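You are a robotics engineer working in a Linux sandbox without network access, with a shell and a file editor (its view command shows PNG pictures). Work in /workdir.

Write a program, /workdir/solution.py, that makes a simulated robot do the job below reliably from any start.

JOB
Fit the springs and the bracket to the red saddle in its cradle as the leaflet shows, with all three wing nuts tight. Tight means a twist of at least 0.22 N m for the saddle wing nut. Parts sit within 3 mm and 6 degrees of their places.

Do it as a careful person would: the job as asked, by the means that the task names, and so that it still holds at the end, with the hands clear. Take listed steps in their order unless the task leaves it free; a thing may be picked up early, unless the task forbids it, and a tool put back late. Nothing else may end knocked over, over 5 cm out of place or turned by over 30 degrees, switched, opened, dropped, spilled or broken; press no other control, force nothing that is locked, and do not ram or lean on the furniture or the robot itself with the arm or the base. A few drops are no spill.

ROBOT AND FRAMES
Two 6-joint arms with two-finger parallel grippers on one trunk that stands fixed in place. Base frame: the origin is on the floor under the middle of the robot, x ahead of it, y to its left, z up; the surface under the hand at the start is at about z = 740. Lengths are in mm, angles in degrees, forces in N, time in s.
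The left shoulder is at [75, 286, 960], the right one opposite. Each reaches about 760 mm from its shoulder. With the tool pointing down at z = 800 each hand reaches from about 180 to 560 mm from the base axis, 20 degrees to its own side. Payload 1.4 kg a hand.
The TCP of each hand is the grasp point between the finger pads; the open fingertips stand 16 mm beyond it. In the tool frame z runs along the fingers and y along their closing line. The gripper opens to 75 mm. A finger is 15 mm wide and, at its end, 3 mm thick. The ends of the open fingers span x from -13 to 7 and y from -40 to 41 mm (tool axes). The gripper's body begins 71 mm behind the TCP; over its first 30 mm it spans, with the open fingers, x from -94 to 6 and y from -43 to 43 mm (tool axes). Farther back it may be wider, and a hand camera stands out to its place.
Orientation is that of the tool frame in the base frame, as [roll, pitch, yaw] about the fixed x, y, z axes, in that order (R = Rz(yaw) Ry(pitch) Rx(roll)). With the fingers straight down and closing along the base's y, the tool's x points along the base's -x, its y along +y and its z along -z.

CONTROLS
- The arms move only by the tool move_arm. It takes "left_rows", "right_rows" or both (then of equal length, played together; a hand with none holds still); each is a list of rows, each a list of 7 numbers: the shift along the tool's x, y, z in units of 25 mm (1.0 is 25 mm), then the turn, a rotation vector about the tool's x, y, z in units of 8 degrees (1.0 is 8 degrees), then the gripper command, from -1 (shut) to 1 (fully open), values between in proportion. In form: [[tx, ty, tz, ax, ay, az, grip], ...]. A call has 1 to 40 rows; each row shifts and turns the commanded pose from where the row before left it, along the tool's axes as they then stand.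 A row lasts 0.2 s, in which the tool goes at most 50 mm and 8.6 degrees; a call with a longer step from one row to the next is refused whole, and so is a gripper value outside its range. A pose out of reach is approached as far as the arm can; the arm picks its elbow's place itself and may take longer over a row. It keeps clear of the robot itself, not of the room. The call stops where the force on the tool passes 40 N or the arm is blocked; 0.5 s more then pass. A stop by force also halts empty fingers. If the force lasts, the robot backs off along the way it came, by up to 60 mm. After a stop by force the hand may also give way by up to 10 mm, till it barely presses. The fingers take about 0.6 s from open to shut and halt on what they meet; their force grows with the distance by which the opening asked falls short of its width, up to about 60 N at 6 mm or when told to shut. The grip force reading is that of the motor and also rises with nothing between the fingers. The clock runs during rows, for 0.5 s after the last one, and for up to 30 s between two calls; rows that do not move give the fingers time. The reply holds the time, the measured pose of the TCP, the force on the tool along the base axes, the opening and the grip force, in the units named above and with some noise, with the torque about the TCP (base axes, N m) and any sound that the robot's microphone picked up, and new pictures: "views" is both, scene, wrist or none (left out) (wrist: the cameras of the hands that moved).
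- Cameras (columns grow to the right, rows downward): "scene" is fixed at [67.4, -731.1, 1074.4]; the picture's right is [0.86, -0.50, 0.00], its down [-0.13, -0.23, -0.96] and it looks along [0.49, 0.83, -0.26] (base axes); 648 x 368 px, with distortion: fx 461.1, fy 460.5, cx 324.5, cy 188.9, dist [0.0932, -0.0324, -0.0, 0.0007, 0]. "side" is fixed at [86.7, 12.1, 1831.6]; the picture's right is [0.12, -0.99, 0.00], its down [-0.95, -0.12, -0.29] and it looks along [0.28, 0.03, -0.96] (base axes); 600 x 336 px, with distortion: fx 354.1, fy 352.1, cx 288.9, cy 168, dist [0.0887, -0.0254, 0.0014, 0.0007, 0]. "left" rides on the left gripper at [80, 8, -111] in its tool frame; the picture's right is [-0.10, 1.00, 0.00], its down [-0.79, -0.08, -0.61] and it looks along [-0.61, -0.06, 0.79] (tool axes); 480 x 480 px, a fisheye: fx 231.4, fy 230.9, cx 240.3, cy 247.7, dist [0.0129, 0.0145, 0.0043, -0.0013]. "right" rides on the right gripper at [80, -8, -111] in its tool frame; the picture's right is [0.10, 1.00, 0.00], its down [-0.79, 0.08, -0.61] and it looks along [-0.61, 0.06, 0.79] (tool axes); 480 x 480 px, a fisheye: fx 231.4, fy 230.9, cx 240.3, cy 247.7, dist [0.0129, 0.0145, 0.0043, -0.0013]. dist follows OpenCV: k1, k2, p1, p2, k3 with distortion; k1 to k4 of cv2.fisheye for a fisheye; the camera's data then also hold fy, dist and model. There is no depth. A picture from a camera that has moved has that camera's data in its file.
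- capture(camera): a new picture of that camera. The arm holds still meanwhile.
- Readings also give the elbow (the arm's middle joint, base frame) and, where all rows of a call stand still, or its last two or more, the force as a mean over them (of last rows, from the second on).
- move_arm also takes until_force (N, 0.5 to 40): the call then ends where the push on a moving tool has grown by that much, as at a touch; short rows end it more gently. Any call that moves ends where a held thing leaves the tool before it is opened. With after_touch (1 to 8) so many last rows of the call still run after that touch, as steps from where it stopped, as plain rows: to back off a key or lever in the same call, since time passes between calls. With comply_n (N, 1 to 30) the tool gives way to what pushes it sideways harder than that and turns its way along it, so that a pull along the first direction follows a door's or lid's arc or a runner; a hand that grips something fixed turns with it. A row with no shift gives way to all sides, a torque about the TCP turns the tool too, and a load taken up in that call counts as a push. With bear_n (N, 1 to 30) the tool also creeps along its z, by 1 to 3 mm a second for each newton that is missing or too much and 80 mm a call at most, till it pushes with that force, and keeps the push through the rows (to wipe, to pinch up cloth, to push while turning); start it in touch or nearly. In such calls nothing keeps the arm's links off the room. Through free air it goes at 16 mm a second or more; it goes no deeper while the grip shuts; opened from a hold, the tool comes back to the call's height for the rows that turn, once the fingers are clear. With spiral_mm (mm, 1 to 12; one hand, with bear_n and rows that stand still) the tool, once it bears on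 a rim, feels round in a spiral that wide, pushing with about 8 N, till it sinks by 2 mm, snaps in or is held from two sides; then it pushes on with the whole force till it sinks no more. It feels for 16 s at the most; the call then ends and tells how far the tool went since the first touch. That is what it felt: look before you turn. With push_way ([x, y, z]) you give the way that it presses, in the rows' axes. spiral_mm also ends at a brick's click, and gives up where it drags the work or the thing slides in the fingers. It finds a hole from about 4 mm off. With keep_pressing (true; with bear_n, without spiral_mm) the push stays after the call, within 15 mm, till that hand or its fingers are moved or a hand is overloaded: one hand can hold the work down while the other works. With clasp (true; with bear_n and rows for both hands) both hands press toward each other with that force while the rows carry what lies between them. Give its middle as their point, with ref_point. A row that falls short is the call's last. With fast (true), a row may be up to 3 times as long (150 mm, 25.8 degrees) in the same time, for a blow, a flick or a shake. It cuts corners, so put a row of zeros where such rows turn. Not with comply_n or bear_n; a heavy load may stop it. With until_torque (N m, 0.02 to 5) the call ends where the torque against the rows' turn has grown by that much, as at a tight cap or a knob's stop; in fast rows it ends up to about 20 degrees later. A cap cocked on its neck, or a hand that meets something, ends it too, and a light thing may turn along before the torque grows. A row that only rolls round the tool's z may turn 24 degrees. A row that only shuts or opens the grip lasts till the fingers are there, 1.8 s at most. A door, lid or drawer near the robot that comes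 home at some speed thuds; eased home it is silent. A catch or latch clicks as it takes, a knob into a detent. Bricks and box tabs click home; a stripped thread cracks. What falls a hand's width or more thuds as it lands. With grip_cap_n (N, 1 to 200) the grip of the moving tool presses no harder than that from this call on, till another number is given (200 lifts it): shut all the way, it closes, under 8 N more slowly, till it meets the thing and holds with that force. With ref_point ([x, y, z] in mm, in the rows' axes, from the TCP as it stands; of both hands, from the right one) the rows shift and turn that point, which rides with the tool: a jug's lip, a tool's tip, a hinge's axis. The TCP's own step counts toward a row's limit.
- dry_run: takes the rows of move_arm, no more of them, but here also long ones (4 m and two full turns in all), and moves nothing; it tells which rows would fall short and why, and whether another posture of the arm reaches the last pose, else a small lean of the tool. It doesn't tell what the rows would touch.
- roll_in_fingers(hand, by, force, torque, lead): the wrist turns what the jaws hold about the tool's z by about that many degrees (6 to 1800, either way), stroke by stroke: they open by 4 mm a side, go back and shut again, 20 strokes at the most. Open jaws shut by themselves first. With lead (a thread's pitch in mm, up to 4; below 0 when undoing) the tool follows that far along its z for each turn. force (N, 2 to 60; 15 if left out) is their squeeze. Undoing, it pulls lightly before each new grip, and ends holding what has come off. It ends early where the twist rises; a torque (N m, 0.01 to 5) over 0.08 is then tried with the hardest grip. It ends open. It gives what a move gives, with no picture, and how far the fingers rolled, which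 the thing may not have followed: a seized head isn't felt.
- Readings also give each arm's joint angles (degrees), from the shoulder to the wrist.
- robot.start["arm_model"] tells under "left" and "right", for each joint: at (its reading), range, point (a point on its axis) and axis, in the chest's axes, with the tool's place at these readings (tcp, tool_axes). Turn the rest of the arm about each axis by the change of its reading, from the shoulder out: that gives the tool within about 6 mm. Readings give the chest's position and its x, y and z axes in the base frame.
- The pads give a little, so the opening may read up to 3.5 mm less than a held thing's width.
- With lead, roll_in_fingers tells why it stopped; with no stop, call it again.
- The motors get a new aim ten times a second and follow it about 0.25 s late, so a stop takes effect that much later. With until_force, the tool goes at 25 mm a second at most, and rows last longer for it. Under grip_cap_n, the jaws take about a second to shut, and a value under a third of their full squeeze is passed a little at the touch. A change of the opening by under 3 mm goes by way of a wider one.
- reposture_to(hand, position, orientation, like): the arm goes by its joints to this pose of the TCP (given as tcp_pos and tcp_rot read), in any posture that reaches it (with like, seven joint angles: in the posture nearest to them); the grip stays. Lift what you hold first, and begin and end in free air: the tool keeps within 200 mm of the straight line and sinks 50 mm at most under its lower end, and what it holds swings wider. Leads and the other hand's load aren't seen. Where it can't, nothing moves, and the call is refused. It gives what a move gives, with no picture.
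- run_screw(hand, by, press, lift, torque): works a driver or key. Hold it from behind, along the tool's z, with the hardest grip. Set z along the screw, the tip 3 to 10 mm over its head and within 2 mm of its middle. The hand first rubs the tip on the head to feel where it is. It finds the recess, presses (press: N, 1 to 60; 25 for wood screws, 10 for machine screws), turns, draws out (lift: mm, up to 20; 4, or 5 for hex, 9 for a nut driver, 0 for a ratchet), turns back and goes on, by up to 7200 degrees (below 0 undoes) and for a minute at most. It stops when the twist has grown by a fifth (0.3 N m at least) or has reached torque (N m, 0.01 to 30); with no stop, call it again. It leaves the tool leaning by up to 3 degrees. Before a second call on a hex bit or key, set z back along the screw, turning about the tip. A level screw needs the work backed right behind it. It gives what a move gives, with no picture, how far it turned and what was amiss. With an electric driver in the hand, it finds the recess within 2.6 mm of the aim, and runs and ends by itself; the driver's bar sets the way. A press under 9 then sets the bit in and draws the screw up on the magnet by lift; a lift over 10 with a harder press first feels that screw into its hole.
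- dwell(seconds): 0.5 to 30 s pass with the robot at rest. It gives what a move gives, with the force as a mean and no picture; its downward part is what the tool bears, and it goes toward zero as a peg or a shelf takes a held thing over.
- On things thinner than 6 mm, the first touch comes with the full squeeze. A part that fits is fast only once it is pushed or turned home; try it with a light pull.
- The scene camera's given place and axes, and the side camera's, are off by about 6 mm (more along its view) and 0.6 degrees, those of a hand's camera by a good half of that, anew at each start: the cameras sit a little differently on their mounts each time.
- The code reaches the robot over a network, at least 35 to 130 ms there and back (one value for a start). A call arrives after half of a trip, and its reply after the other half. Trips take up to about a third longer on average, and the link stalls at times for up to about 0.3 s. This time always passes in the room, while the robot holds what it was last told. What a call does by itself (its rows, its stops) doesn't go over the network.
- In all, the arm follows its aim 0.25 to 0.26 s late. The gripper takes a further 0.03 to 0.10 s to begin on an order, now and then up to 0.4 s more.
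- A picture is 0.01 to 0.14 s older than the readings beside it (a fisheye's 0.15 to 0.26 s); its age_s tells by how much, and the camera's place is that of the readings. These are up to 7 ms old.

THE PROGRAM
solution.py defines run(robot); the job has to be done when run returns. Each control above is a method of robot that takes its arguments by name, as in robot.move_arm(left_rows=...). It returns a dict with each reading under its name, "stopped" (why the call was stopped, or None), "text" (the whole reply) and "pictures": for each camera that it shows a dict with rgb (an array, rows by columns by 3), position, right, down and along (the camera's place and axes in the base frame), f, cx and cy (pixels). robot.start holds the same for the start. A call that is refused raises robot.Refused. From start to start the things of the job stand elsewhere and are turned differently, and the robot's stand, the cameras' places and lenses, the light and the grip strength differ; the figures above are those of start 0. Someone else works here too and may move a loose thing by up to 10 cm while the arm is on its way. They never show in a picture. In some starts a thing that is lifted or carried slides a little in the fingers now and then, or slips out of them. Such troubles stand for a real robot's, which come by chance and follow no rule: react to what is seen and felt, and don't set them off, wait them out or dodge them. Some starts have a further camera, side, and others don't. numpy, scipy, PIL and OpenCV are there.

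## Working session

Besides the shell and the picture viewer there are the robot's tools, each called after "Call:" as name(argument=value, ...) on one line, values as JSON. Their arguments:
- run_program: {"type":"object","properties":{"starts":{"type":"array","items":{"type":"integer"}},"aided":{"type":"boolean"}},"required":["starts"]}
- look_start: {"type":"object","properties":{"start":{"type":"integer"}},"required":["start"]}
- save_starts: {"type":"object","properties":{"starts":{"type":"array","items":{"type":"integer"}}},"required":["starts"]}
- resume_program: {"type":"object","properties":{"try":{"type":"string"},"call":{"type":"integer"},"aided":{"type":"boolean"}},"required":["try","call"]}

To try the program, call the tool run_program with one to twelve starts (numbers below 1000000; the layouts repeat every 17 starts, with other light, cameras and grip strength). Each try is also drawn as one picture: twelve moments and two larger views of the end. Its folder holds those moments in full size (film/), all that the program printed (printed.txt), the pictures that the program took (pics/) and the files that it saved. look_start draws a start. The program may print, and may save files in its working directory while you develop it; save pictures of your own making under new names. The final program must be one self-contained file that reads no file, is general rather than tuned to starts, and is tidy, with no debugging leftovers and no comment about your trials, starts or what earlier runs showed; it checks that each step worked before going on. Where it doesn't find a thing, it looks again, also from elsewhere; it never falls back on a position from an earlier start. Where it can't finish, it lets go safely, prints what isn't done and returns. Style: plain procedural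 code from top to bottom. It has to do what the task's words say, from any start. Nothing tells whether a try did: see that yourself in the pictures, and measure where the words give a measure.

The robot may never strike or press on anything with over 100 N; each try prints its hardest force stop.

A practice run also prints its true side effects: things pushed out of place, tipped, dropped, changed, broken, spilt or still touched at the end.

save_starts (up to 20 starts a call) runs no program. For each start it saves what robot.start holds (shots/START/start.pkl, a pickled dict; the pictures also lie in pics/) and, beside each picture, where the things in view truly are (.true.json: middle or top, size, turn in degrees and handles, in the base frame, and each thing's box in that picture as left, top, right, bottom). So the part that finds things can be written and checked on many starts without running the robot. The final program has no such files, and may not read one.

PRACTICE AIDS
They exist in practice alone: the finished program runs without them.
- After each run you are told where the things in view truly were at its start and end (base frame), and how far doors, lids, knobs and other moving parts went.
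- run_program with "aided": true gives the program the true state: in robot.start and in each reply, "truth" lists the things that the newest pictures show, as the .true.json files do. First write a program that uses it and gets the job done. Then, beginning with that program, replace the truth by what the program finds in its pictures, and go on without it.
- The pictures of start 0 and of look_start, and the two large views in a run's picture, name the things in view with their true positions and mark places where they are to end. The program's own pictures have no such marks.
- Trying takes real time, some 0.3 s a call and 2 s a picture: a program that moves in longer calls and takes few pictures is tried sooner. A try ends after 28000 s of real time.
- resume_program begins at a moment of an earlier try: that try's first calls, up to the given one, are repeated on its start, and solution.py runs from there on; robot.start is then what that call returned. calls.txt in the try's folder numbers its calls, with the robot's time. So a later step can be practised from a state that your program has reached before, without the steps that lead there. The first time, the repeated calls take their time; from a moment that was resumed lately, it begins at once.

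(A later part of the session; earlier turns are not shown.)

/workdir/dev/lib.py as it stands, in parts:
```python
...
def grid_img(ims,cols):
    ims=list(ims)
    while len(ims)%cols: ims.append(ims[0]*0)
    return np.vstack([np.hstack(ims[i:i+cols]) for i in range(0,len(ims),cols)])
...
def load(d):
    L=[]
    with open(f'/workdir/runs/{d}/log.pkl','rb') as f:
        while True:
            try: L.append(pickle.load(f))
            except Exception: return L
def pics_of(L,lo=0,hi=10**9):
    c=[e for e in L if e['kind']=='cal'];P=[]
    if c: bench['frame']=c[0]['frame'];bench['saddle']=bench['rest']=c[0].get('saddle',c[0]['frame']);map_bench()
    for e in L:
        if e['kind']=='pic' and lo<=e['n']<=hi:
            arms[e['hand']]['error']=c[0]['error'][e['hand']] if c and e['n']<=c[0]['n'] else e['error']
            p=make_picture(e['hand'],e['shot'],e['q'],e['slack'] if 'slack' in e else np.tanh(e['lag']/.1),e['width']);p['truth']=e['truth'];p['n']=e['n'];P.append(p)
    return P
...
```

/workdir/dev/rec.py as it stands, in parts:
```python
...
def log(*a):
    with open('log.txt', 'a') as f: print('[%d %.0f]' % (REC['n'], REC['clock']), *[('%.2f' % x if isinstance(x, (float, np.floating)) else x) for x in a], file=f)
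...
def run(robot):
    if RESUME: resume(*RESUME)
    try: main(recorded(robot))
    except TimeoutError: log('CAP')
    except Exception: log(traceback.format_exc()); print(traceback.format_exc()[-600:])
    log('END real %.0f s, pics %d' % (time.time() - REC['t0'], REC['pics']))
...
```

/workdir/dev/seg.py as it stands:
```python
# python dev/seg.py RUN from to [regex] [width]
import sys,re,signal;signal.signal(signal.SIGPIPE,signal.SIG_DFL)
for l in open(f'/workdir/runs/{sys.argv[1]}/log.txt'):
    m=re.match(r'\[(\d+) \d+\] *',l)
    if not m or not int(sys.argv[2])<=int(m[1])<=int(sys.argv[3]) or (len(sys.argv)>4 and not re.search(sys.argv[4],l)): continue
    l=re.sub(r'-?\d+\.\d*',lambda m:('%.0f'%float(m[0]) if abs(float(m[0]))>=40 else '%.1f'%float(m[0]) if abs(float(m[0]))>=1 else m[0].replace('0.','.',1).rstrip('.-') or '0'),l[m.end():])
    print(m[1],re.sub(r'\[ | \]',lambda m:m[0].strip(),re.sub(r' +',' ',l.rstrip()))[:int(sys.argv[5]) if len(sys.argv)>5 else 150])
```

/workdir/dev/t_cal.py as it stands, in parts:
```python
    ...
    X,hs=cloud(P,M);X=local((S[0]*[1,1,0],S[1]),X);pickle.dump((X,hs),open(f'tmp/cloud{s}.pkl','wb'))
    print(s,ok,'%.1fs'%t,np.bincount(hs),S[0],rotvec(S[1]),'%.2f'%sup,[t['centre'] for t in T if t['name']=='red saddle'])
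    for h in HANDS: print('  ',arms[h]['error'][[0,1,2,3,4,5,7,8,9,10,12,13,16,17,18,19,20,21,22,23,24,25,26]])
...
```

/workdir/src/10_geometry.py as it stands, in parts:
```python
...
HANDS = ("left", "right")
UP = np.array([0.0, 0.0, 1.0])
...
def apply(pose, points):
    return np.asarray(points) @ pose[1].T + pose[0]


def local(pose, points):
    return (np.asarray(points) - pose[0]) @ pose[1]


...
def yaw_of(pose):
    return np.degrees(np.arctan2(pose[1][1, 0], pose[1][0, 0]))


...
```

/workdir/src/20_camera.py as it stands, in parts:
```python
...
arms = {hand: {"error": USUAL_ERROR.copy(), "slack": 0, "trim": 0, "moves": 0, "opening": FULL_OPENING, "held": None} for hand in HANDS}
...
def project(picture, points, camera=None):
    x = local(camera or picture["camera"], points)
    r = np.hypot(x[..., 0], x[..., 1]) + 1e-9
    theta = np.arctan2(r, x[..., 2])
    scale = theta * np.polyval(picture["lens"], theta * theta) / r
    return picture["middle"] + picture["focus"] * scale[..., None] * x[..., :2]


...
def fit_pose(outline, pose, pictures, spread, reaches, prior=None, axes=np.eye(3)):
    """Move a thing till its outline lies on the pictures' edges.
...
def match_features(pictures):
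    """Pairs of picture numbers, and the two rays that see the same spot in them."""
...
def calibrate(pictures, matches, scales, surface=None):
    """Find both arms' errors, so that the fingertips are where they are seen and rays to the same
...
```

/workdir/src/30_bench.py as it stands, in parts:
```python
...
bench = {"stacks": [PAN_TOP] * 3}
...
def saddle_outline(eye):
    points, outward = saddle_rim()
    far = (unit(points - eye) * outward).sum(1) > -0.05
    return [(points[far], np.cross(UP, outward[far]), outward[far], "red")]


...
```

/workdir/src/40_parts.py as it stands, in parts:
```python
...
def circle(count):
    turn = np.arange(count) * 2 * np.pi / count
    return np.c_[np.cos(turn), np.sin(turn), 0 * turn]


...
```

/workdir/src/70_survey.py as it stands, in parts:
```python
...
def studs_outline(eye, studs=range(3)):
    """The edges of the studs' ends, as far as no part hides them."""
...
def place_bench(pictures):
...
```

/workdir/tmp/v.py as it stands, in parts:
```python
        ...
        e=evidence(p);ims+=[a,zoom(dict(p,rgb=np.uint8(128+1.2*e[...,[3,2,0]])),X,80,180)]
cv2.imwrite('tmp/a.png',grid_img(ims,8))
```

```bash
cd /workdir; python dev/seg.py 013_start210 575 760; echo; python dev/seg.py 013_start217 994 1110
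```

```text
575 saddle [-.03 .08 0] -.56 sup .35
575 FITTED washer 2 [-.72 -.49 1.4] tilt .57 sup .74 TRUE [2, 0, 0] z813 t0/1
575 PLAN nut 0 [308 203 752] tilt .00 left grip 11.1 lean 7.5 w 17.0 True 16.4
578 loose nut [.5 -.56 0] sup .34 TRUE [3, -1, -1] z740 t0/0
582 down [-1.6 .39 2.5] [.3 -.2 10.7] trim [-.07 -.01 -.17 -.02 .04 -.11]
584 shut 15.8 17.0 [-2.7 .43 3.0] [-.2 -.4 .2]
585 lifted [-.24 .1 30.0] [-.3 -.4 -.6]
586 held nut w 15.8 sup .64 [-3.7 -.21 .52] [.29 -.91 2.3] TRUE [2, 3, -1] z766 t2/1
586 PUT ON nut 0 5.3 [-4.6 46 71 54 -4.7 -45]
590 held nut w 15.8 sup .62 [-.06 -.09 -.08] [.25 -1.2 .89] TRUE [-1, -2, 3] z844 t1/2
590 saddle [.43 -.06 .01] -.56 sup .71
593 landed [1.7 .73 -3.9] [1.5 -.6 2.7]
594 turned [2.0 -1.0 -4.3] [1.4 -.7 4.1] [-.02 -.1 .08]
595 pulled 1.4 [-3.5 1.5 -6.4]
604 saddle [.21 -.77 0] -.13 sup .47
604 FITTED nut 0 [.42 .74 -1.0] tilt .01 sup .70 TRUE [1, -1, 0] z821 t0/0
604 TIGHTEN 0 ('left', 15, np.float64(-96), np.float64(84))
607 crank [-4.5 -.02 .07] [-1.2 .8 .9]
608 crank [-2.2 -6.8 -.07] [-2.9 -1.4 -.1]
609 crank [15.1 10.8 3.8] [4.8 2.0 .9]
612 nut [-.14 1.3 .19] 73 sup .37 TRUE [1, -2, 5] z821 t0/0
616 stroke 0 w 39.4 by 121 short .48 turns 5.4 [-1.2 -1.1 -1.5] [-.5 -.8 .1] .03
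618 nut [-.32 1.5 .19] 25.2 sup .35 TRUE [1, -3, 5] z821 t0/0
622 stroke 1 w 15.5 by 115 short .63 turns 5.7 [-1.5 -2.2 -.65] [-1.6 .1 .5] .07
624 nut [-.42 .94 -.13] -.34 sup .35 TRUE [2, -4, 5] z820 t0/0
628 stroke 2 w 15.5 by 180 short .09 turns 6.2 [1.1 -1.1 -1.6] [-.5 -.5 .4] .05
630 nut [-.71 .33 -.1] -2.7 sup .40 TRUE [3, -4, 5] z819 t0/0
634 stroke 3 w 15.5 by 177 short -.00 turns 6.7 [2.0 -.08 -1.1] [-2.4 -2.2 .6] .05
636 nut [-.27 .31 .01] -2.7 sup .41 TRUE [3, -5, 4] z819 t0/0
640 stroke 4 w 19.5 by 177 short -.09 turns 7.2 [2.0 3.1 -2.9] [-3.3 -1.5 1.6] .06
642 nut [.31 .82 0] 4.3 sup .29 TRUE [3, -5, 4] z818 t0/0
646 stroke 5 w 15.2 by 181 short -.20 turns 7.7 [2.5 5.8 -2.7] [-1.9 -2.6 .4] .09
648 nut [.1 .73 -.15] -.01 sup .41 TRUE [2, -6, 4] z818 t0/0
652 STOPPED stopped in row 12 (left hand): the torque grew by the amount asked; the commanded pose is now the measured one
653 stroke 6 w 7.8 by 124 short 56 turns 8.0 [9.7 9.6 -4.3] [-.1 .5 .7] .19
654 twist 1.5 -.41 [.02 -.2 .26] 3.4
655 twist 2.5 -1.1 [.06 -.31 .3] 3.4
656 twist 3.5 -1.9 [.08 -.35 .37] 3.4
657 twist 4.5 -2.7 [.11 -.39 .34] 3.7
658 twist 5.5 -3.8 [.18 -.49 .39] 3.7
659 twist 6.5 -4.6 [.18 -.6 .41] 3.7
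660 twist 7.5 -5.7 [.15 -.59 .41] 3.7
661 twist 8.5 -6.5 [.22 -.66 .46] 4.0
665 PLAN nut 1 [496 -2.5 752] tilt .00 left grip 10.9 lean 12.5 w 3.8 False 13.0
667 loose nut [.03 .08 0] sup .63 TRUE [1, -1, 0] z738 t7/0
672 down [.37 -.83 .15] [.6 -.2 4.4] trim [.03 .14 -.08 -.03 -.13 -.03]
674 shut 2.8 3.8 [1.7 -.96 .59] [-.5 1.2 2.6]
675 lifted [-1.0 .93 23.4] [.5 -.8 -.3]
676 held nut w 2.8 sup .15 [10.7 .18 .94] [.03 15.8 -.04] TRUE [9, -5, 3] z759 t9/17
680 LOOK [496 -2.4 752]
689 found nut [497 -1.9 752] tilt .00 sup .59 area 146 rough 32.1
689 PLAN nut 1 [497 -1.9 752] tilt .00 left grip 10.6 lean 17.5 w 3.8 False 12.7
693 loose nut [.79 -.09 0] sup .74 TRUE [2, 0, -1] z740 t0/0
696 down [-.3 -.15 .94] [-1.0 .3 .2] trim [.05 .27 -.21 .14 -.12 -.03]
698 shut 2.8 3.8 [.26 -.58 2.6] [.2 -.8 .5]
699 lifted [-2.2 1.5 22.2] [-.5 .1 -.4]
700 held nut w 2.8 sup .66 [.33 -.06 -.6] [-.02 .39 .14] TRUE [1, 0, -2] z759 t1/1
700 SET DOWN nut [352 479 771] [33.1 25.0 126 10.2 9.2 33.6]
703 set [337 480 742] .58 [-1.9 -.4 8.3]
706 PLAN nut 1 [337 480 752] tilt .00 left grip 11.2 lean 5.0 w 17.0 True 16.8
709 loose nut [1.5 -.63 0] sup .56 TRUE [1, -2, -1] z740 t0/0
713 down [.46 .61 2.3] [.5 0 8.5] trim [.03 .16 -.33 .11 -.12 -.01]
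715 shut 15.8 17.0 [.18 .42 2.9] [-.9 -1.4 .7]
716 lifted [-.34 .26 28.2] [.4 -.1 -.7]
717 held nut w 15.8 sup .53 [-.74 -.03 .04] [.21 -.57 -.76] TRUE [-1, -2, -1] z765 t0/1
717 PUT ON nut 1 5.6 [-9.4 24.8 106 41 .59 18.0]
720 held nut w 15.8 sup .61 [3.0 .12 -4.5] [-.01 .33 .06] TRUE [1, -2, -4] z839 t1/0
720 saddle [-.19 .23 .28] -.13 sup .71
724 landed [1.6 -.06 2.6] [.8 -.1 7.3]
725 turned [-.95 -.6 3.0] [1.3 -.6 4.1] [0 .01 .01]
726 pulled 5.7 [.6 .8 -1.2]
726 RETRY
730 held nut w 15.8 sup .56 [.2 -.2 -.16] [-.1 -.54 -.39] TRUE [0, 0, 0] z836 t1/1
730 saddle [.05 .65 -.05] -.13 sup .65
733 landed [.95 .05 -2.4] [-1.3 .9 4.8]
734 turned [-1.2 -1.6 -1.9] [0 -.3 2.8] [-.07 0 .09]
735 pulled 1.2 [.5 .7 -7.9]
744 saddle [-2.1 -.16 0] .54 sup .37
744 FITTED nut 1 [.41 .01 .17] tilt 1.7 sup .48 TRUE [2, 1, -2] z821 t0/2
744 TIGHTEN 1 ('left', 10, np.float64(-98), np.float64(82))
750 crank [-14.0 6.8 23.7] [-4.2 1.0 20.0]
751 crank [-12.0 -11.2 23.3] [-7.3 -1.0 20.5]
751 CAP
751 END real 3637 s, pics 141

994 PLAN nut 0 [337 -130 752] tilt .00 left grip 10.4 lean 25.0 w 17.0 True 14.3
997 loose nut [-1.6 -.63 0] sup .51 TRUE [4, 2, -1] z740 t0/0
1002 down [-1.8 2.1 3.5] [-1.7 3.0 6.0] trim [.03 .4 -.43 .25 .2 0]
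1004 shut 15.5 17.0 [-2.2 2.1 4.2] [-.4 -.4 1.6]
1005 lifted [-2.0 2.0 23.1] [-.6 .5 -.7]
1006 held nut w 15.5 sup .44 [-.66 -.54 .13] [.34 .28 .48] TRUE [4, 2, -1] z758 t1/1
1006 PUT ON nut 0 3.9 [-13.0 55 56 53 -16.9 -39.7]
1009 held nut w 15.5 sup .56 [-.19 -.1 -.18] [-.04 -.16 .37] TRUE [-3, -5, 4] z842 t2/0
1009 saddle [-.69 .2 -.1] -.53 sup .63
1014 landed [.63 -.67 -3.7] [0 -.8 2.7]
1015 turned [-.36 -.88 -4.2] [-2.3 .3 2.9] [.01 -.04 .06]
1016 pulled 5.2 [-1.4 -.2 -.8]
1016 RETRY
1020 held nut w 15.3 sup .50 [-.17 -.01 -.16] [-.52 .04 -.27] TRUE [-4, -3, 3] z840 t1/0
1020 saddle [-.67 -.56 -.25] -.53 sup .65
1023 landed [-.27 -.1 -3.1] [-2.2 .4 1.2]
1024 turned [-1.6 -.12 -3.8] [-3.3 .6 2.1] [.02 -.01 .02]
1025 pulled 5.0 [1.2 .2 -1.2]
1025 RETRY
1029 held nut w 15.1 sup .48 [.06 .14 -.34] [-.02 .04 .33] TRUE [-4, -3, 3] z841 t1/0
1029 saddle [-.56 -.66 -.24] -.53 sup .72
1034 landed [2.1 .17 -3.7] [-1.1 -.5 1.6]
1035 turned [1.6 -1.3 -4.8] [-.8 -.1 4.6] [-.07 -.08 .07]
1036 pulled .91 [1.4 -.3 -3.5]
1046 saddle [-.84 -1.8 0] .48 sup .44
1046 FITTED nut 0 [.69 .07 -.36] tilt 1.1 sup .42 TRUE [1, -1, 0] z821 t0/1
1046 TIGHTEN 0 ('left', 25, np.float64(-61), np.float64(29.3))
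1049 crank [-22.3 13.5 -3.6] [-4.4 2.6 3.5]
1050 crank [-1.9 -.35 -.18] [-1.3 .1 -.4]
1051 crank [9.2 6.0 2.7] [1.2 -.5 1.2]
1054 nut [.02 -.98 -.04] 1.6 sup .34 TRUE [2, 0, 5] z821 t0/0
1058 stroke 0 w 15.5 by 68 short .46 turns 5.2 [-2.9 1.4 -2.6] [-.2 .2 -.1] .06
1060 nut [-.26 .24 -.18] -5.1 sup .36 TRUE [2, 0, 5] z821 t0/0
1063 stroke 1 w 39.4 by 84 short .88 turns 5.5 [-1.3 .33 -1.1] [-1.3 .8 .5] .11
1065 nut [-.5 1.2 -.12] 67 sup .32 TRUE [3, -1, 5] z820 t0/0
1068 stroke 2 w 16.0 by 67 short .32 turns 5.6 [-.08 .2 .76] [-.7 .9 .4] .05
1070 nut [-.64 1.4 -.21] 49 sup .33 TRUE [3, -3, 5] z820 t0/0
1073 stroke 3 w 15.5 by 49 short .48 turns 5.8 [-3.1 .05 -3.7] [-2.1 1.0 .2] .07
1075 nut [-.44 1.3 -.01] 68 sup .42 TRUE [4, -4, 5] z820 t0/0
1078 stroke 4 w 40 by 68 short .37 turns 6.0 [-.68 -1.6 .26] [-4.1 1.1 .2] .04
1080 nut [-.59 .92 -.05] 67 sup .43 TRUE [4, -5, 5] z820 t0/0
1083 stroke 5 w 15.5 by 68 short .31 turns 6.2 [-1.5 -2.5 1.5] [-1.7 .3 1.6] .03
1085 nut [1.5 .11 .38] -72 sup .46 TRUE [3, -5, 5] z819 t0/0
1088 STOPPED stopped in row 5 (left hand): the held thing left the tool; the commanded pose is now the measured one
1089 stroke 6 w 38.3 by 7.2 short 83 turns 6.2 [.17 -2.6 .66] [2.4 -.2 1.9] .02
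1090 twist 1.5 -1.3 [-.03 .05 .09] 15.7
1091 twist 2.5 -2.4 [0 -.1 .07] 15.7
1092 twist 3.5 -3.2 [-.02 -.05 .06] 15.7
1093 twist 4.5 -4.1 [-.04 -.03 .05] 15.7
1094 twist 5.5 -5.5 [-.02 .01 .09] 15.7
1095 twist 6.5 -6.3 [-.03 -.01 .05] 15.7
1096 twist 7.5 -7.2 [0 .05 .06] 15.7
1097 twist 8.5 -8.2 [.01 -.1 .06] 15.7
1098 stroke 6 w 38.3 by 89 short .45 turns 6.4 [.17 -2.6 .66] [-.1 .5 .2] .05
1100 nut [-.53 .15 .1] 45 sup .42 TRUE [3, -5, 5] z819 t0/0
1103 stroke 7 w 40 by 63 short .58 turns 6.5 [-1.9 -1.6 .04] [-1.4 -.8 -.1] .05
1105 nut [-.01 -.18 .22] 68 sup .47 TRUE [3, -5, 4] z819 t0/0
1106 CAP
1106 END real 3605 s, pics 203
```

View /workdir/runs/013_start210/film.png

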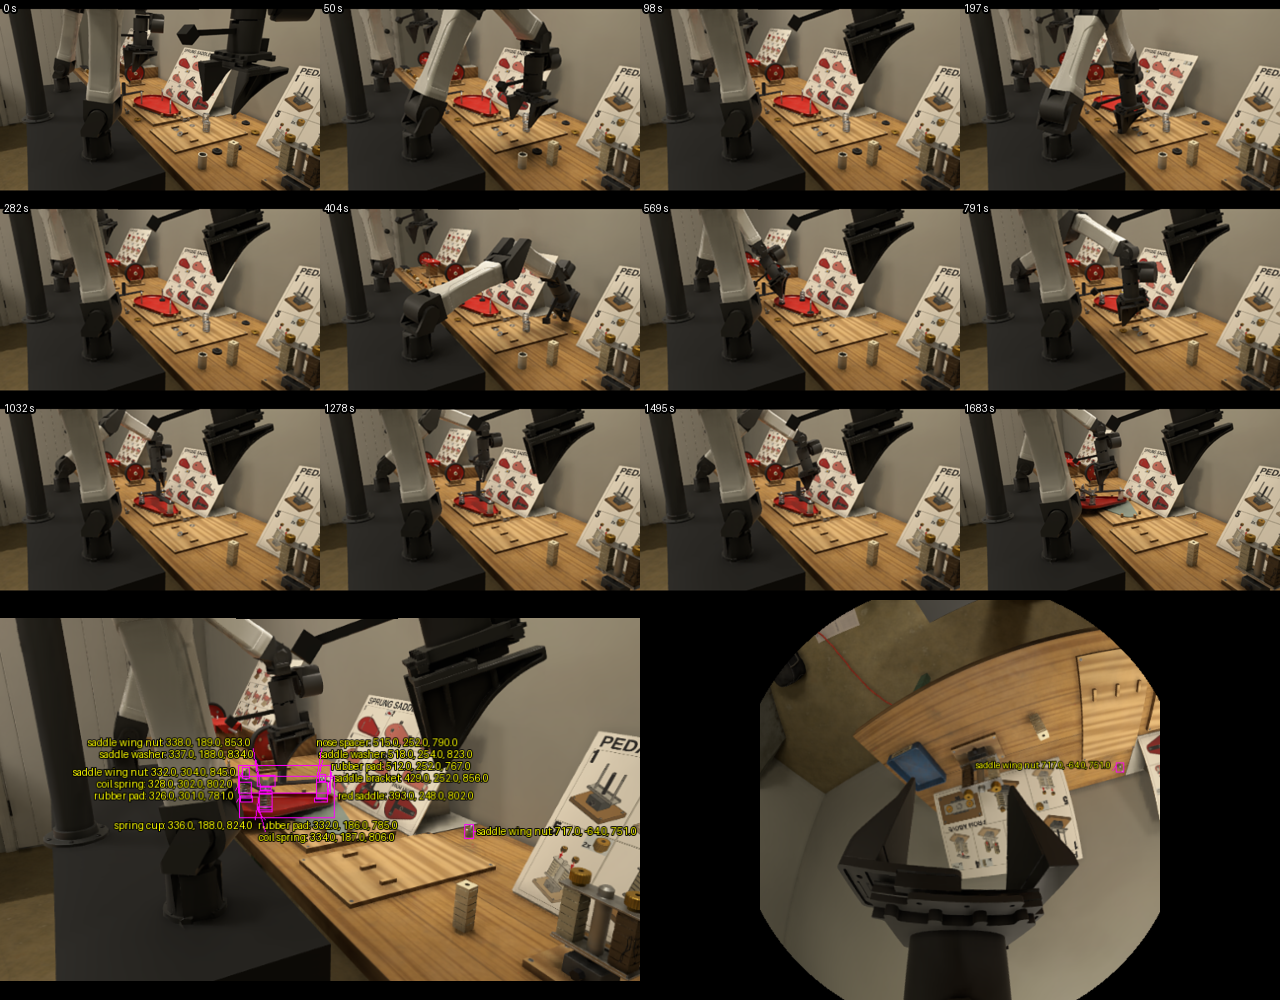

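```bash
cd /workdir
python dev/seg.py 013_start206 66 260 | cut -c1-120
```

```text
66 found pad [591 -156 756] tilt .00 sup .38 area 454 rough 35.0
66 found pad [553 -269 756] tilt .00 sup .43 area 483 rough 22.8
66 found pad [363 187 746] tilt .00 sup .64 area 538 rough 12.4
66 found spacer [733 -268 762] tilt .00 sup .41 area 764 rough 6.6
66 found cup [360 -83 745] tilt .00 sup .54 area 482 rough 6.8
66 found spring [537 -123 766] tilt .32 sup .54 area 786 rough 137
66 found spring [483 -380 760] tilt .00 sup .54 area 690 rough 44
66 found cup [565 -326 745] tilt .00 sup .52 area 353 rough 15.5
66 found nut [366 -337 747] tilt 118 sup .48 area 358 rough 10.6
66 found washer [504 -213 750] tilt .00 sup .56 area 224 rough 9.5
66 found washer [495 -285 750] tilt .00 sup .40 area 209 rough 6.5
66 found washer [547 -201 750] tilt .00 sup .47 area 202 rough 10.9
66 found nut [394 -376 752] tilt .00 sup .59 area 198 rough 14.7
66 found nut [341 -216 752] tilt .00 sup .50 area 174 rough 14.5
66 PLAN pad 0 [363 187 746] tilt .00 left grip 10.0 lean 20.0 w 32 True 14.2
68 loose pad [1.9 -4.0 0] sup .72 TRUE [3, 4, -1] z740 t0/0
72 down [-.4 .97 3.7] [-1.6 .8 9.5] trim [.06 .15 -.09 -.04 .13 -.01]
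74 shut 30.5 32 [-1.1 1.2 3.7] [.7 1.3 3.7]
75 lifted [-1.1 .75 27.5] [0 .4 -.6]
76 held pad w 30.5 sup .85 [-2.2 -.19 .14] [.5 -1.4 -.12] TRUE [3, 5, 0] z765 t1/2
76 PUT ON pad 0 3.9 [-15.0 59 48 56 3.2 4.8]
79 held pad w 30.5 sup .92 [.42 .01 -.65] [.41 .41 .13] TRUE [-3, -1, 1] z829 t21/21
79 saddle [.36 .29 -.01] .49 sup .64
82 landed [4.0 .85 -2.4] [-.2 .5 .5] trim [-.03 .12 -.25 -.01 .08 -.01]
83 level [-14.3 .33 -2.4] [-4.4 1.7 1.3]
83 RETRY
87 held pad w 30.5 sup .92 [.49 .02 -.73] [.4 .47 .13] TRUE [-4, 0, 2] z831 t22/22
87 saddle [1.4 -.59 .89] .49 sup .67
90 landed [2.9 -.2 -.5] [.1 .8 .8] trim [-.03 .22 -.51 0 .07 .05]
91 level [-11.1 .15 -3.2] [-3.7 1.9 -.4]
91 RETRY
95 held pad w 30.5 sup .90 [.47 0 -.77] [.19 .34 .06] TRUE [-3, 0, 1] z833 t22/22
95 saddle [.24 .05 .14] .49 sup .69
99 landed [.69 -.41 -3.0] [-1.1 -.4 2.2] trim [.07 .42 -.48 .1 .04 .16]
100 level [-22.7 -3.3 -4.0] [-1.3 .5 .1]
100 RETRY
104 held pad w 30.5 sup .93 [.45 0 -.69] [.37 .47 .12] TRUE [-3, -1, 2] z830 t21/21
104 saddle [-.41 .3 -.24] .49 sup .59
108 landed [4.2 -2.5 -1.5] [0 -.2 .8] trim [-.04 .26 -.7 .2 .01 .14]
109 level [-12.6 -2.3 -1.9] [-.1 .4 .4]
109 RETRY
113 held pad w 30.5 sup .91 [.5 .02 -.7] [.41 .31 .13] TRUE [-3, 0, 2] z832 t22/21
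113 saddle [-.17 .38 -.24] .49 sup .61
116 landed [5.1 .69 -.21] [.5 .8 .7] trim [-.03 .3 -.67 -.08 .04 .07]
117 level [-9.5 1.0 -1.9] [-2.5 1.2 .4]
118 sunk [8.3 -4.1 -2.4] [-1.5 1.3 2.5]
118 RETRY
122 held pad w 30.5 sup .89 [.54 -.01 -.81] [.28 .26 .09] TRUE [-3, -1, 1] z831 t22/22
122 saddle [-1.4 .88 -1.2] .49 sup .61
126 landed [2.5 2.5 -3.0] [-1.0 .5 2.4] trim [-.1 .53 -.78 .31 .06 -.01]
127 level [-6.3 2.1 -10.1] [-5.2 1.6 -.2]
128 sunk [4.7 -4.1 -12.7] [.7 .5 .2]
129 lowered [4.5 -3.9 1.6] [-2.1 .3 .5] 30.5
130 rubbed [4.3 -4.7 -.71] [1.1 .3 .6] 30.5
130 lowered [4.3 -4.7 -.71] [1.1 .3 .6] 30.5
138 saddle [.38 -.25 0] .36 sup .53
138 FITTED pad 0 [-1.1 -.26 .51] tilt 2.5 sup .69 TRUE [3, -3, -1] z758 t0/3
138 PLAN pad 1 [591 -156 756] tilt .00 right grip 9.1 lean 32.5 w 32 True 12.7
141 loose pad [1.9 -1.9 0] sup .55 TRUE [-1, 1, 0] z749 t0/0
145 down [.2 -.3 -2.2] [-.2 -.4 2.6] trim [-.03 .05 .11 -.24 -.22 -.06]
147 shut 30.8 32 [-1.9 -.68 -1.8] [0 -.1 1.7]
148 lifted [-3.1 .05 23.1] [.2 .1 -1.1]
149 held pad w 30.8 sup .75 [-1.1 .08 5.4] [-.14 1.7 .15] TRUE [-2, -3, 1] z772 t0/2
149 PUT ON pad 1 3.5 [54 56 56 30.4 16.7 24.4]
152 held pad w 30.8 sup .85 [-.79 .16 .79] [.03 -.74 0] TRUE [-3, -4, -2] z823 t24/22
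152 saddle [-.02 .19 -.13] .36 sup .47
155 landed [4.0 .86 -1.3] [.1 .3 .6] trim [.12 -.19 .11 -.11 -.01 .14]
156 level [-9.7 .31 -.76] [-1.9 -3.2 0]
157 sunk [8.3 4.6 -1.2] [-.9 -1.9 2.9]
157 RETRY
161 held pad w 30.8 sup .89 [-.79 .17 .81] [.03 -.82 0] TRUE [-3, -5, -3] z826 t23/22
161 saddle [-.06 .31 .15] .36 sup .49
164 landed [3.4 -.04 -1.5] [.2 -.8 1.4] trim [.15 -.15 .04 -.09 .21 .01]
165 level [-3.4 1.1 -10.0] [-2.4 -3.4 .4]
166 sunk [3.1 .96 -10.3] [.7 .6 .3]
167 lowered [3.1 1.6 2.8] [.4 1.8 -.3] 30.8
168 rubbed [1.3 2.4 -1.3] [.2 1.1 1.0] 30.8
168 lowered [1.3 2.4 -1.3] [.2 1.1 1.0] 30.8
176 saddle [-.5 -1.1 0] -.08 sup .30
176 FITTED pad 1 [.53 1.2 -.82] tilt 1.5 sup .51 TRUE [2, -2, 0] z758 t0/1
176 PLAN pad 2 [553 -269 756] tilt .00 right grip 10.4 lean 15.0 w 32 True 15.3
179 loose pad [-.54 -1.1 0] sup .75 TRUE [1, 0, 0] z749 t0/0
183 down [-.35 .84 -.32] [.7 .2 3.9] trim [-.1 .24 -.28 .25 -.03 0]
185 shut 30.2 32 [-.36 1.1 -.23] [-.2 -.3 .4]
186 lifted [-2.6 .45 24.1] [-.8 .8 -.9]
187 held pad w 30.2 sup .83 [-.1 .06 .19] [.19 2.2 -.11] TRUE [-1, 1, -2] z771 t1/2
187 PUT ON pad 2 4.8 [32.1 51 62 44 -4.0 -17.8]
190 held pad w 30.2 sup .87 [-.29 -.16 .44] [.5 .77 .17] TRUE [-2, -1, -2] z825 t24/20
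190 saddle [.99 -.72 -.17] -.08 sup .72
193 landed [3.6 .16 -.89] [-.2 .1 2.0] trim [-.07 -.15 -.2 .17 -.01 -.02]
194 level [-2.8 -1.2 -6.6] [-3.3 -2.5 -.4]
195 sunk [.03 2.6 -12.1] [-1.6 -.8 .1]
196 lowered [1.1 3.0 42] [-4.1 -2.7 15.8] 30.2
197 rubbed [.79 3.2 42] [-5.4 -4.2 15.5] 30.2
197 lowered [.79 3.2 42] [-5.4 -4.2 15.5] 30.2
198 rubbed [2.7 .91 42] [-5.0 -2.9 15.7] 30.2
198 RETRY
202 held pad w 30.2 sup .86 [-.31 -.08 .5] [.59 1.1 .2] TRUE [-1, -2, -2] z827 t25/21
202 saddle [1.2 -.84 -.33] -.08 sup .70
205 landed [2.9 .52 -.61] [-.6 -.3 .2] trim [-.08 -.37 -.1 -.01 -.14 -.02]
206 level [-3.9 -1.2 -.18] [-3.9 -1.9 1.1]
207 sunk [1.4 3.0 -1.3] [-3.4 -1.4 2.6]
207 RETRY
211 held pad w 30.2 sup .85 [-.36 -.06 .55] [.61 1.1 .21] TRUE [-2, -2, -2] z826 t26/22
211 saddle [1.5 -.71 -.12] -.08 sup .67
214 landed [.6 1.8 -.11] [-1.3 .6 4.1] trim [-.15 -.22 0 -.1 -.1 0]
215 level [-3.1 .02 -.53] [-1.7 -1.3 2.7]
216 sunk [2.0 1.8 -1.8] [-1.6 -.2 3.0]
216 RETRY
220 held pad w 30.2 sup .88 [-.35 -.12 .56] [.66 1.3 .23] TRUE [-1, -2, -2] z826 t25/21
220 saddle [1.4 -.44 -.01] -.08 sup .68
225 landed [3.0 -2.0 -1.1] [-.4 -1.5 1.4] trim [-.15 -.24 -.06 .3 -.23 -.21]
226 level [-7.7 .18 -.14] [-2.8 -2.1 3.1]
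227 sunk [2.5 4.5 -.92] [-2.2 -.9 3.3]
227 RETRY
231 held pad w 30.2 sup .89 [-.34 -.04 .57] [.49 1.2 .17] TRUE [-2, -2, -1] z826 t25/22
231 saddle [1.7 -.82 -.09] -.08 sup .63
235 landed [2.8 -1.5 -1.0] [-1.0 -1.0 1.5] trim [-.22 -.3 -.41 .32 -.18 -.19]
236 level [-3.0 -2.2 -7.0] [-3.2 -2.6 -.1]
237 sunk [.38 3.0 -11.1] [1.8 -.8 -.2]
238 lowered [1.3 3.5 43] [-4.6 -2.7 16.7] 30.2
239 rubbed [.6 4.1 42] [-5.0 -3.3 15.3] 30.2
239 lowered [.6 4.1 42] [-5.0 -3.3 15.3] 30.2
240 rubbed [2.2 2.4 42] [-3.3 -2.3 16.3] 30.2
240 RETRY
244 held pad w 30.2 sup .91 [-.52 .01 .89] [.2 1.5 .07] TRUE [-2, -2, -2] z828 t25/22
244 saddle [1.6 -1.6 -.54] -.08 sup .65
247 landed [4.2 1.9 -1.6] [.1 -1.1 1.7] trim [-.31 -.21 -.55 .59 -.19 -.17]
248 level [-8.1 1.6 .23] [-2.9 -2.0 2.0]
249 sunk [6.8 4.9 -.2] [-1.6 -.5 3.1]
249 RETRY
251 SET DOWN pad [391 -156 767] [26.6 27.1 124 6.0 8.9 25.0]
255 set [395 -157 752] 1.4 [-1.1 -1.4 3.8]
258 PLAN pad 2 [395 -157 756] tilt .00 right grip 10.4 lean 15.0 w 32 True 15.3
260 loose pad [-1.2 -2.8 0] sup .90 TRUE [-2, 0, -1] z749 t0/0
```

```bash
cd /workdir; cat > dev/aims.py <<'EOF'
# aim error at each successful insertion: last 'lowered/rubbed/sunk' offset before FITTED
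import sys,re,glob,numpy as np
for f in sorted(glob.glob(f'/workdir/runs/{sys.argv[1]}*/log.txt')):
    o=[];last=None;tries=0
    for l in open(f):
        v=lambda k=1:np.array(re.findall(r'\[([^\]]*)\]',l)[k].replace(',',' ').split(),float)
        if 'PLAN' in l: hand='L' if 'left' in l else 'R';tries=0;lean=re.search(r'lean (\S+)',l);last=None
        if 'RETRY' in l: tries+=1
        if re.search(r'\]   (sunk|turned) ',l) or (last is None and 'rubbed' in l): last=v()
        if '] FITTED' in l and last is not None: w=l.split();o.append('%s%s%s/%.0f(%.0f,%.0f)%s'%(w[3][:2],w[4],hand,float(lean[1]),last[0],last[1],'r'*tries))
    print(f.split('/')[3][9:],' '.join(o))
EOF
python dev/aims.py 013; python dev/seg.py 013_start217 351 500 "PUT|held|saddle|lowered|rubbed|FITT" 130
```

```text
204 pa0L/12(2,0) pa1L/10(-0,-0) pa2L/12(2,-1) sp0L/18(1,0)
206 pa0L/20(5,-4)rrrrr pa1R/32(3,1)r
208 pa0L/12(2,-1) pa1R/45(2,1) pa2L/15(1,-2) sp0L/15(33,-3)
209 pa0L/5(1,0) pa1L/8(2,2) pa2R/30(1,-1) sp0L/25(1,-0)r
210 pa0L/5(1,0) pa1L/5(1,2) pa2R/45(4,1) sp0L/35(5,-1)r sp1L/35(2,-1) sp2R/25(1,2)r cu0L/5(-1,0) cu1L/5(1,-1) br2L/15(-1,0) wa0L/10(-0,-3) wa1L/5(2,0) wa2R/32(-1,-1) nu0L/8(2,-1) nu1L/5(-1,-2)r
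213 pa0L/22(3,-7)
217 pa0L/20(4,-1) pa1L/5(-1,-0) pa2R/48(3,-1)rr sp1R/52(4,3)rr sp2R/28(1,1)r cu0L/22(2,-1) cu1L/12(0,-1) br2L/28(0,1) wa0L/32(-0,-2) wa1L/0(-0,1) wa2R/32(5,1)r nu0L/25(2,-1)rr
218 pa0L/22(2,-6)r pa1L/5(-0,-1) pa2L/5(-0,-1) sp0L/42(1,-3) sp1R/50(2,5)r sp2L/25(-0,-1) cu0L/35(-3,2)rr cu1L/22(0,1) br2L/8(-1,0) wa0L/5(1,1) wa1L/5(1,2) wa2L/5(-0,1) nu0L/5(-4,1)r
219 pa0L/30(2,-3)r pa1L/5(-0,1) pa2R/48(-1,2)rrr
220 pa0L/12(3,-2) pa1L/5(-1,0) pa2R/28(3,-1) sp0R/52(2,3) sp1R/58(1,1)
362 held spring w 26.3 sup .48 [-1.3 .61 8.2] [.05 .54 -.08] TRUE [-7, -1, 3] z756 t1/1
362 PUT ON spring 1 1.9 [58 55 63 12.3 27.2 21.9]
366 held spring w 26.3 sup .66 [-.61 -.08 1.1] [.57 .12 -.74] TRUE [-5, -4, -4] z838 t1/1
366 saddle [.36 -.03 .19] .26 sup .60
371 lowered [1.1 2.3 8.8] [.9 1.3 .3] 26.3
372 rubbed [3.6 2.7 4.2] [0 -.5 1.6] 26.3
372 lowered [3.6 2.7 4.2] [0 -.5 1.6] 26.3
373 rubbed [4.3 2.5 4.2] [.4 .4 1.1] 26.3
381 saddle [-.08 -.32 0] .41 sup .24
381 NOT FITTED spring 1 [-3.0 -2.6 4.0] tilt 2.0 sup .49 TRUE [4, 0, -3] z766 t0/2
392 held spring w 26.3 sup .54 [-1.9 .45 1.8] [.3 .04 -.44] TRUE [-5, -4, -5] z826 t1/1
392 saddle [-.02 -.9 -.53] .41 sup .60
399 lowered [2.0 2.3 9.2] [-1.4 -1.0 3.3] 26.3
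400 rubbed [.6 4.5 8.6] [-2.1 -1.6 3.7] 26.3
400 lowered [.6 4.5 8.6] [-2.1 -1.6 3.7] 26.3
401 rubbed [5.9 3.5 8.6] [-1.0 -1.0 4.4] 26.3
409 saddle [0 0 0] .41 sup .22
409 NOT FITTED spring 1 [-.18 1.6 5.2] tilt .80 sup .39 TRUE [-2, -3, 0] z768 t7/1
420 held spring w 26.5 sup .53 [2.9 .51 3.1] [-.45 .6 .71] TRUE [-4, -2, 2] z827 t5/2
420 saddle [.44 -.44 .06] .41 sup .66
425 lowered [2.6 .13 -1.1] [-.5 -.7 .5] 26.5
433 saddle [2.0 1.8 0] 1.0 sup .23
433 FITTED spring 1 [-.94 -.55 .46] tilt 2.1 sup .40 TRUE [1, -2, 1] z766 t0/2
442 held spacer w 24.5 sup .50 [-.77 .22 .24] [.04 -.31 -.02] TRUE [0, -2, -1] z776 t0/0
442 PUT ON spacer 2 3.9 [35.6 54 54 44 3.9 6.0]
445 held spacer w 24.5 sup .60 [.57 .12 -.32] [.17 1.2 -.1] TRUE [1, -1, 0] z841 t1/1
445 saddle [-2.0 -.26 -.75] 1.0 sup .61
450 lowered [-.21 .03 6.9] [-1.2 -.6 4.2] 24.5
451 rubbed [-1.9 -1.1 2.8] [-1.5 -1.2 5.1] 24.3
451 lowered [-1.9 -1.1 2.8] [-1.5 -1.2 5.1] 24.3
452 rubbed [-.15 -2.1 2.6] [-.5 -.3 5.6] 24.3
460 saddle [.6 -.52 0] .80 sup .33
460 NOT FITTED spacer 2 [-4.5 -.87 3.6] tilt 1.1 sup .62 TRUE [2, 0, -2] z766 t0/1
470 held spacer w 24.3 sup .58 [-1.8 -.06 -3.4] [-.08 .53 .04] TRUE [1, 1, -2] z844 t1/1
470 saddle [-1.4 -.45 -.6] .80 sup .61
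474 lowered [.76 .25 8.3] [-1.6 -.4 5.5] 24.3
475 rubbed [.02 1.7 8.2] [-1.4 -1.1 5.9] 24.3
475 lowered [.02 1.7 8.2] [-1.4 -1.1 5.9] 24.3
476 rubbed [2.7 .5 8.0] [-4.1 -2.6 5.1] 24.3
484 saddle [-.42 -1.1 0] .85 sup .32
484 NOT FITTED spacer 2 [.59 2.7 7.5] tilt .90 sup .56 TRUE [2, 0, -1] z771 t0/1
495 held spacer w 24.5 sup .63 [-.22 .45 -.26] [.06 2.0 -.03] TRUE [0, -1, -1] z843 t0/0
495 saddle [-1.7 1.7 -.3] .85 sup .56
499 lowered [2.9 .78 6.7] [-1.8 -.6 3.5] 24.5
500 rubbed [4.8 .74 6.0] [-2.0 -.5 5.4] 24.5
500 lowered [4.8 .74 6.0] [-2.0 -.5 5.4] 24.5
```

```bash
cd /workdir; cat > dev/over.py <<'EOF'
# python dev/over.py cols scale RUN n n ... : pictures with the saddle's outline drawn where the kinematics put it
import sys;sys.path.insert(0,'dev')
from lib import *
ims=[];sc=float(sys.argv[2])
for a in sys.argv[3:]:
    if 'start' in a: L=load(a);run=a;N=[e['n'] for e in L if e['kind']=='pic'];continue
    n=min(N,key=lambda k:abs(k-int(a)));p=pics_of(L,n,n)[0];im=cv2.resize(np.ascontiguousarray(p['rgb'][...,::-1]),None,fx=sc,fy=sc,interpolation=cv2.INTER_CUBIC)
    e=local(bench['saddle'],p['camera'][0])
    for pts,*_ in saddle_outline(e)+studs_outline(e):
        for u in project(p,apply(bench['saddle'],pts)): cv2.circle(im,tuple(np.int32((u+.5)*sc)),1,(0,255,0),-1)
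    cv2.putText(im,f'{run[9:]} {n} {p["hand"][0]} {np.int32(p["q"])}',(2,14),0,.45,(255,255,0));ims.append(im)
cv2.imwrite('tmp/a.png',grid_img(ims,int(sys.argv[1])))
EOF
rm -f tmp/a.png; python dev/over.py 3 1 013_start217 378 381 445 457 460 013_start206 79
```

```text
(no output)
```

View /workdir/tmp/a.png

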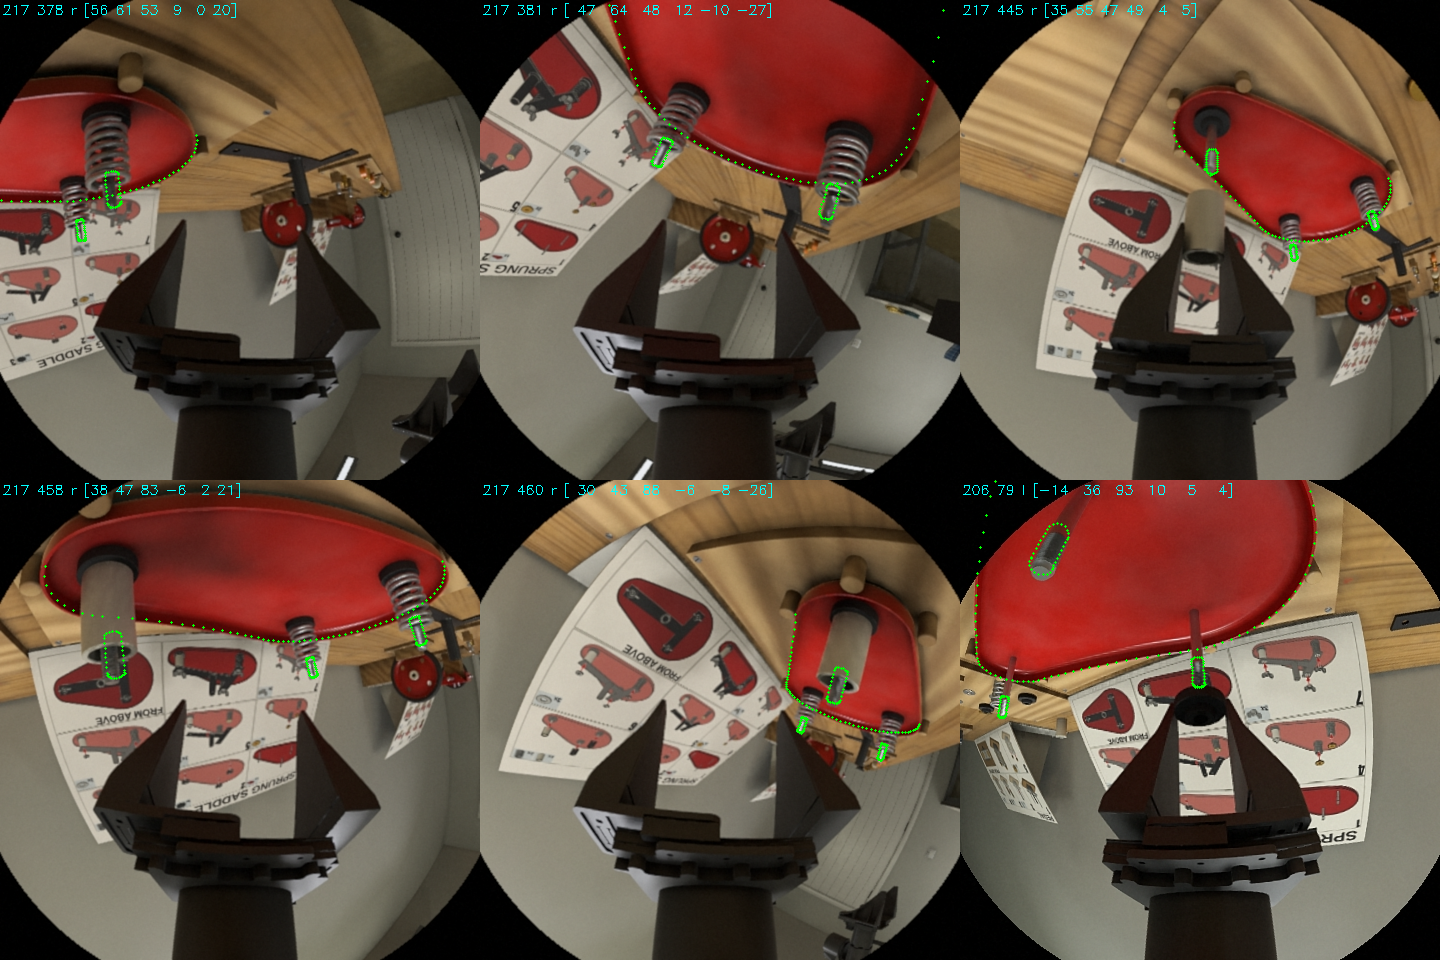

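```bash
cd /workdir; cat > tmp/c1.py <<'EOF'
import sys;sys.path.insert(0,'dev')
from lib import *
run=sys.argv[1];L=load(run);c=[e for e in L if e['kind']=='cal'][0];P=pics_of(L,0,int(sys.argv[2]))
S=[p for p in P if p['n']<=c['n']];W=[p for p in P if p['n']>c['n']]
# drop near-duplicate postures
K=[]
for p in W:
    if all(k['hand']!=p['hand'] or np.abs(k['q']-p['q']).max()>6 for k in K): K.append(p)
print(run,len(S),len(W),len(K))
ts=[t for p in P for t in p['truth'] or [] if t['name']=='red saddle'][0];print('true saddle',ts['centre'],'mine',bench['saddle'][0],yaw_of(bench['saddle']))
def report():
    for h in HANDS: e=arms[h]['error'];print(h,'off',e[:6],'flex',e[7:11],'cam',e[18:24],'shift',e[24:])
    out={h:[] for h in HANDS}
    for p in S+K:
        if np.linalg.norm(p['camera'][0]-bench['saddle'][0]-800*UP)<300:
            pose,s=fit_pose(lambda e:saddle_outline(e)+studs_outline(e),bench['saddle'],[p],[5,5,5,1e-3,1e-3,1e-3],[8,6,4,2,1.5])
            if s>.35: out[p['hand']].append(np.r_[pose[0]-bench['saddle'][0],s,p['n']>c['n']])
    for h in HANDS:
        o=np.array(out[h]).reshape(-1,5)
        for w in (0,1):
            a=o[o[:,4]==w]
            if len(a): print('  ',h,'work' if w else 'survey',len(a),'mean',a[:,:4].mean(0),'sd',a[:,:3].std(0))
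bench['stacks']=[808]*3
report();t=time.time()
A=S+K;m=match_features(A);print('matches',len(m[0]),time.time()-t)
G=calibrate(A,m,(3,1.5,.7,.4,.4),height_at);place_bench([p for p in G if p['n']<=c['n']]);print('good',len(G),len(A),time.time()-t,'saddle',bench['saddle'][0],yaw_of(bench['saddle']))
report()
EOF
export OMP_NUM_THREADS=1 OPENBLAS_NUM_THREADS=1; python tmp/c1.py 013_start206 440 > tmp/o1.txt & python tmp/c1.py 013_start217 700 > tmp/o2.txt; wait; cat tmp/o1.txt tmp/o2.txt
```

```text
013_start206 28 45 15
true saddle [515.0, 89.0, 789.0] mine [513.66  92.2   -0.  ] 0.4864433947550552
left off [-0.2  -0.12 -0.36 -1.76 -2.22 -0.62] flex [0.07 0.05 0.45 0.93] cam [-3.13 -0.56  4.59 -0.19  0.49 -0.01] shift [-9.6  -3.88  7.29]
right off [ 0.   -0.01 -0.42  6.12 -1.15  0.57] flex [0.1  0.04 0.33 0.81] cam [-3.75 -3.71  4.42 -0.32  0.31  0.04] shift [26.33 -4.56  4.05]
   left survey 8 mean [-0.18  0.16  0.07  0.71] sd [0.8  0.44 1.09]
   left work 4 mean [ 0.31 -0.17  0.85  0.61] sd [0.7  1.38 0.95]
   right survey 2 mean [-0.47 -0.47 -0.64  0.77] sd [0.02 0.37 0.75]
   right work 7 mean [ 1.37  0.21 -0.52  0.51] sd [0.79 1.08 0.86]
matches 12644 16.503066539764404
good 42 43 21.534762144088745 saddle [513.93  91.09   0.  ] 0.4915664502242001
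left off [-0.31 -0.7  -0.14 -1.87 -2.21 -0.63] flex [0.07 0.05 0.46 0.77] cam [-3.05 -0.46  4.53 -0.18  0.5   0.05] shift [-8.96 -3.03  4.72]
right off [ 0.16 -0.81  0.47  5.79 -1.04  1.22] flex [0.1  0.04 0.36 0.25] cam [-3.13 -4.3   4.57 -0.27  0.04 -0.51] shift [28.24 -5.71  3.4 ]
   left survey 8 mean [0.23 0.55 1.77 0.71] sd [0.49 0.37 1.12]
   left work 4 mean [1.94 0.57 1.51 0.65] sd [1.26 0.64 1.64]
   right survey 2 mean [-0.47 -0.51  1.44  0.78] sd [0.36 0.76 0.84]
   right work 8 mean [0.76 0.66 1.4  0.52] sd [1.   1.54 0.74]
013_start217 28 99 53
true saddle [515.0, 139.0, 789.0] mine [513.98 142.68  -0.  ] 0.31794239209866076
left off [-0.05  0.15 -0.6  -3.46  0.15 -1.3 ] flex [0.06 0.04 0.34 1.19] cam [-4.4   0.07  4.17 -0.05  0.25 -0.06] shift [-16.95   3.64   6.51]
right off [-0.04 -0.43 -0.03 -0.52 -1.4  -0.99] flex [0.06 0.05 0.43 1.02] cam [ 2.62 -2.32  1.32  0.01  0.15 -0.31] shift [-0.28 -4.92  4.78]
   left survey 8 mean [-0.08  0.23  0.37  0.65] sd [0.83 0.32 1.18]
   left work 16 mean [ 0.83 -1.27  0.32  0.61] sd [0.91 2.06 0.99]
   right survey 1 mean [-1.7  -1.36  2.1   0.62] sd [0. 0. 0.]
   right work 15 mean [-0.25 -2.35  2.6   0.56] sd [1.26 1.31 0.65]
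matches 19318 25.29817843437195
good 79 81 32.733070611953735 saddle [512.74 141.52   0.  ] 0.34589160935538305
left off [-0.07  0.41 -0.72 -3.31  0.01 -1.45] flex [0.05 0.03 0.38 0.95] cam [-4.12  0.44  4.13  0.07  0.14  0.07] shift [-17.26   2.88   7.95]
right off [-0.02 -0.4   0.28 -0.64 -1.34 -0.84] flex [0.06 0.04 0.51 1.32] cam [ 3.16 -2.4   2.07  0.03 -0.02 -0.45] shift [ 0.72 -4.43  7.36]
   left survey 8 mean [0.38 0.66 1.4  0.62] sd [1.09 0.47 1.23]
   left work 16 mean [ 1.46 -0.82  1.35  0.58] sd [1.12 2.26 1.32]
   right survey 2 mean [-0.22 -0.87  2.92  0.7 ] sd [0.06 0.87 0.99]
   right work 15 mean [ 1.06 -1.33  2.82  0.56] sd [1.37 1.07 0.69]
```

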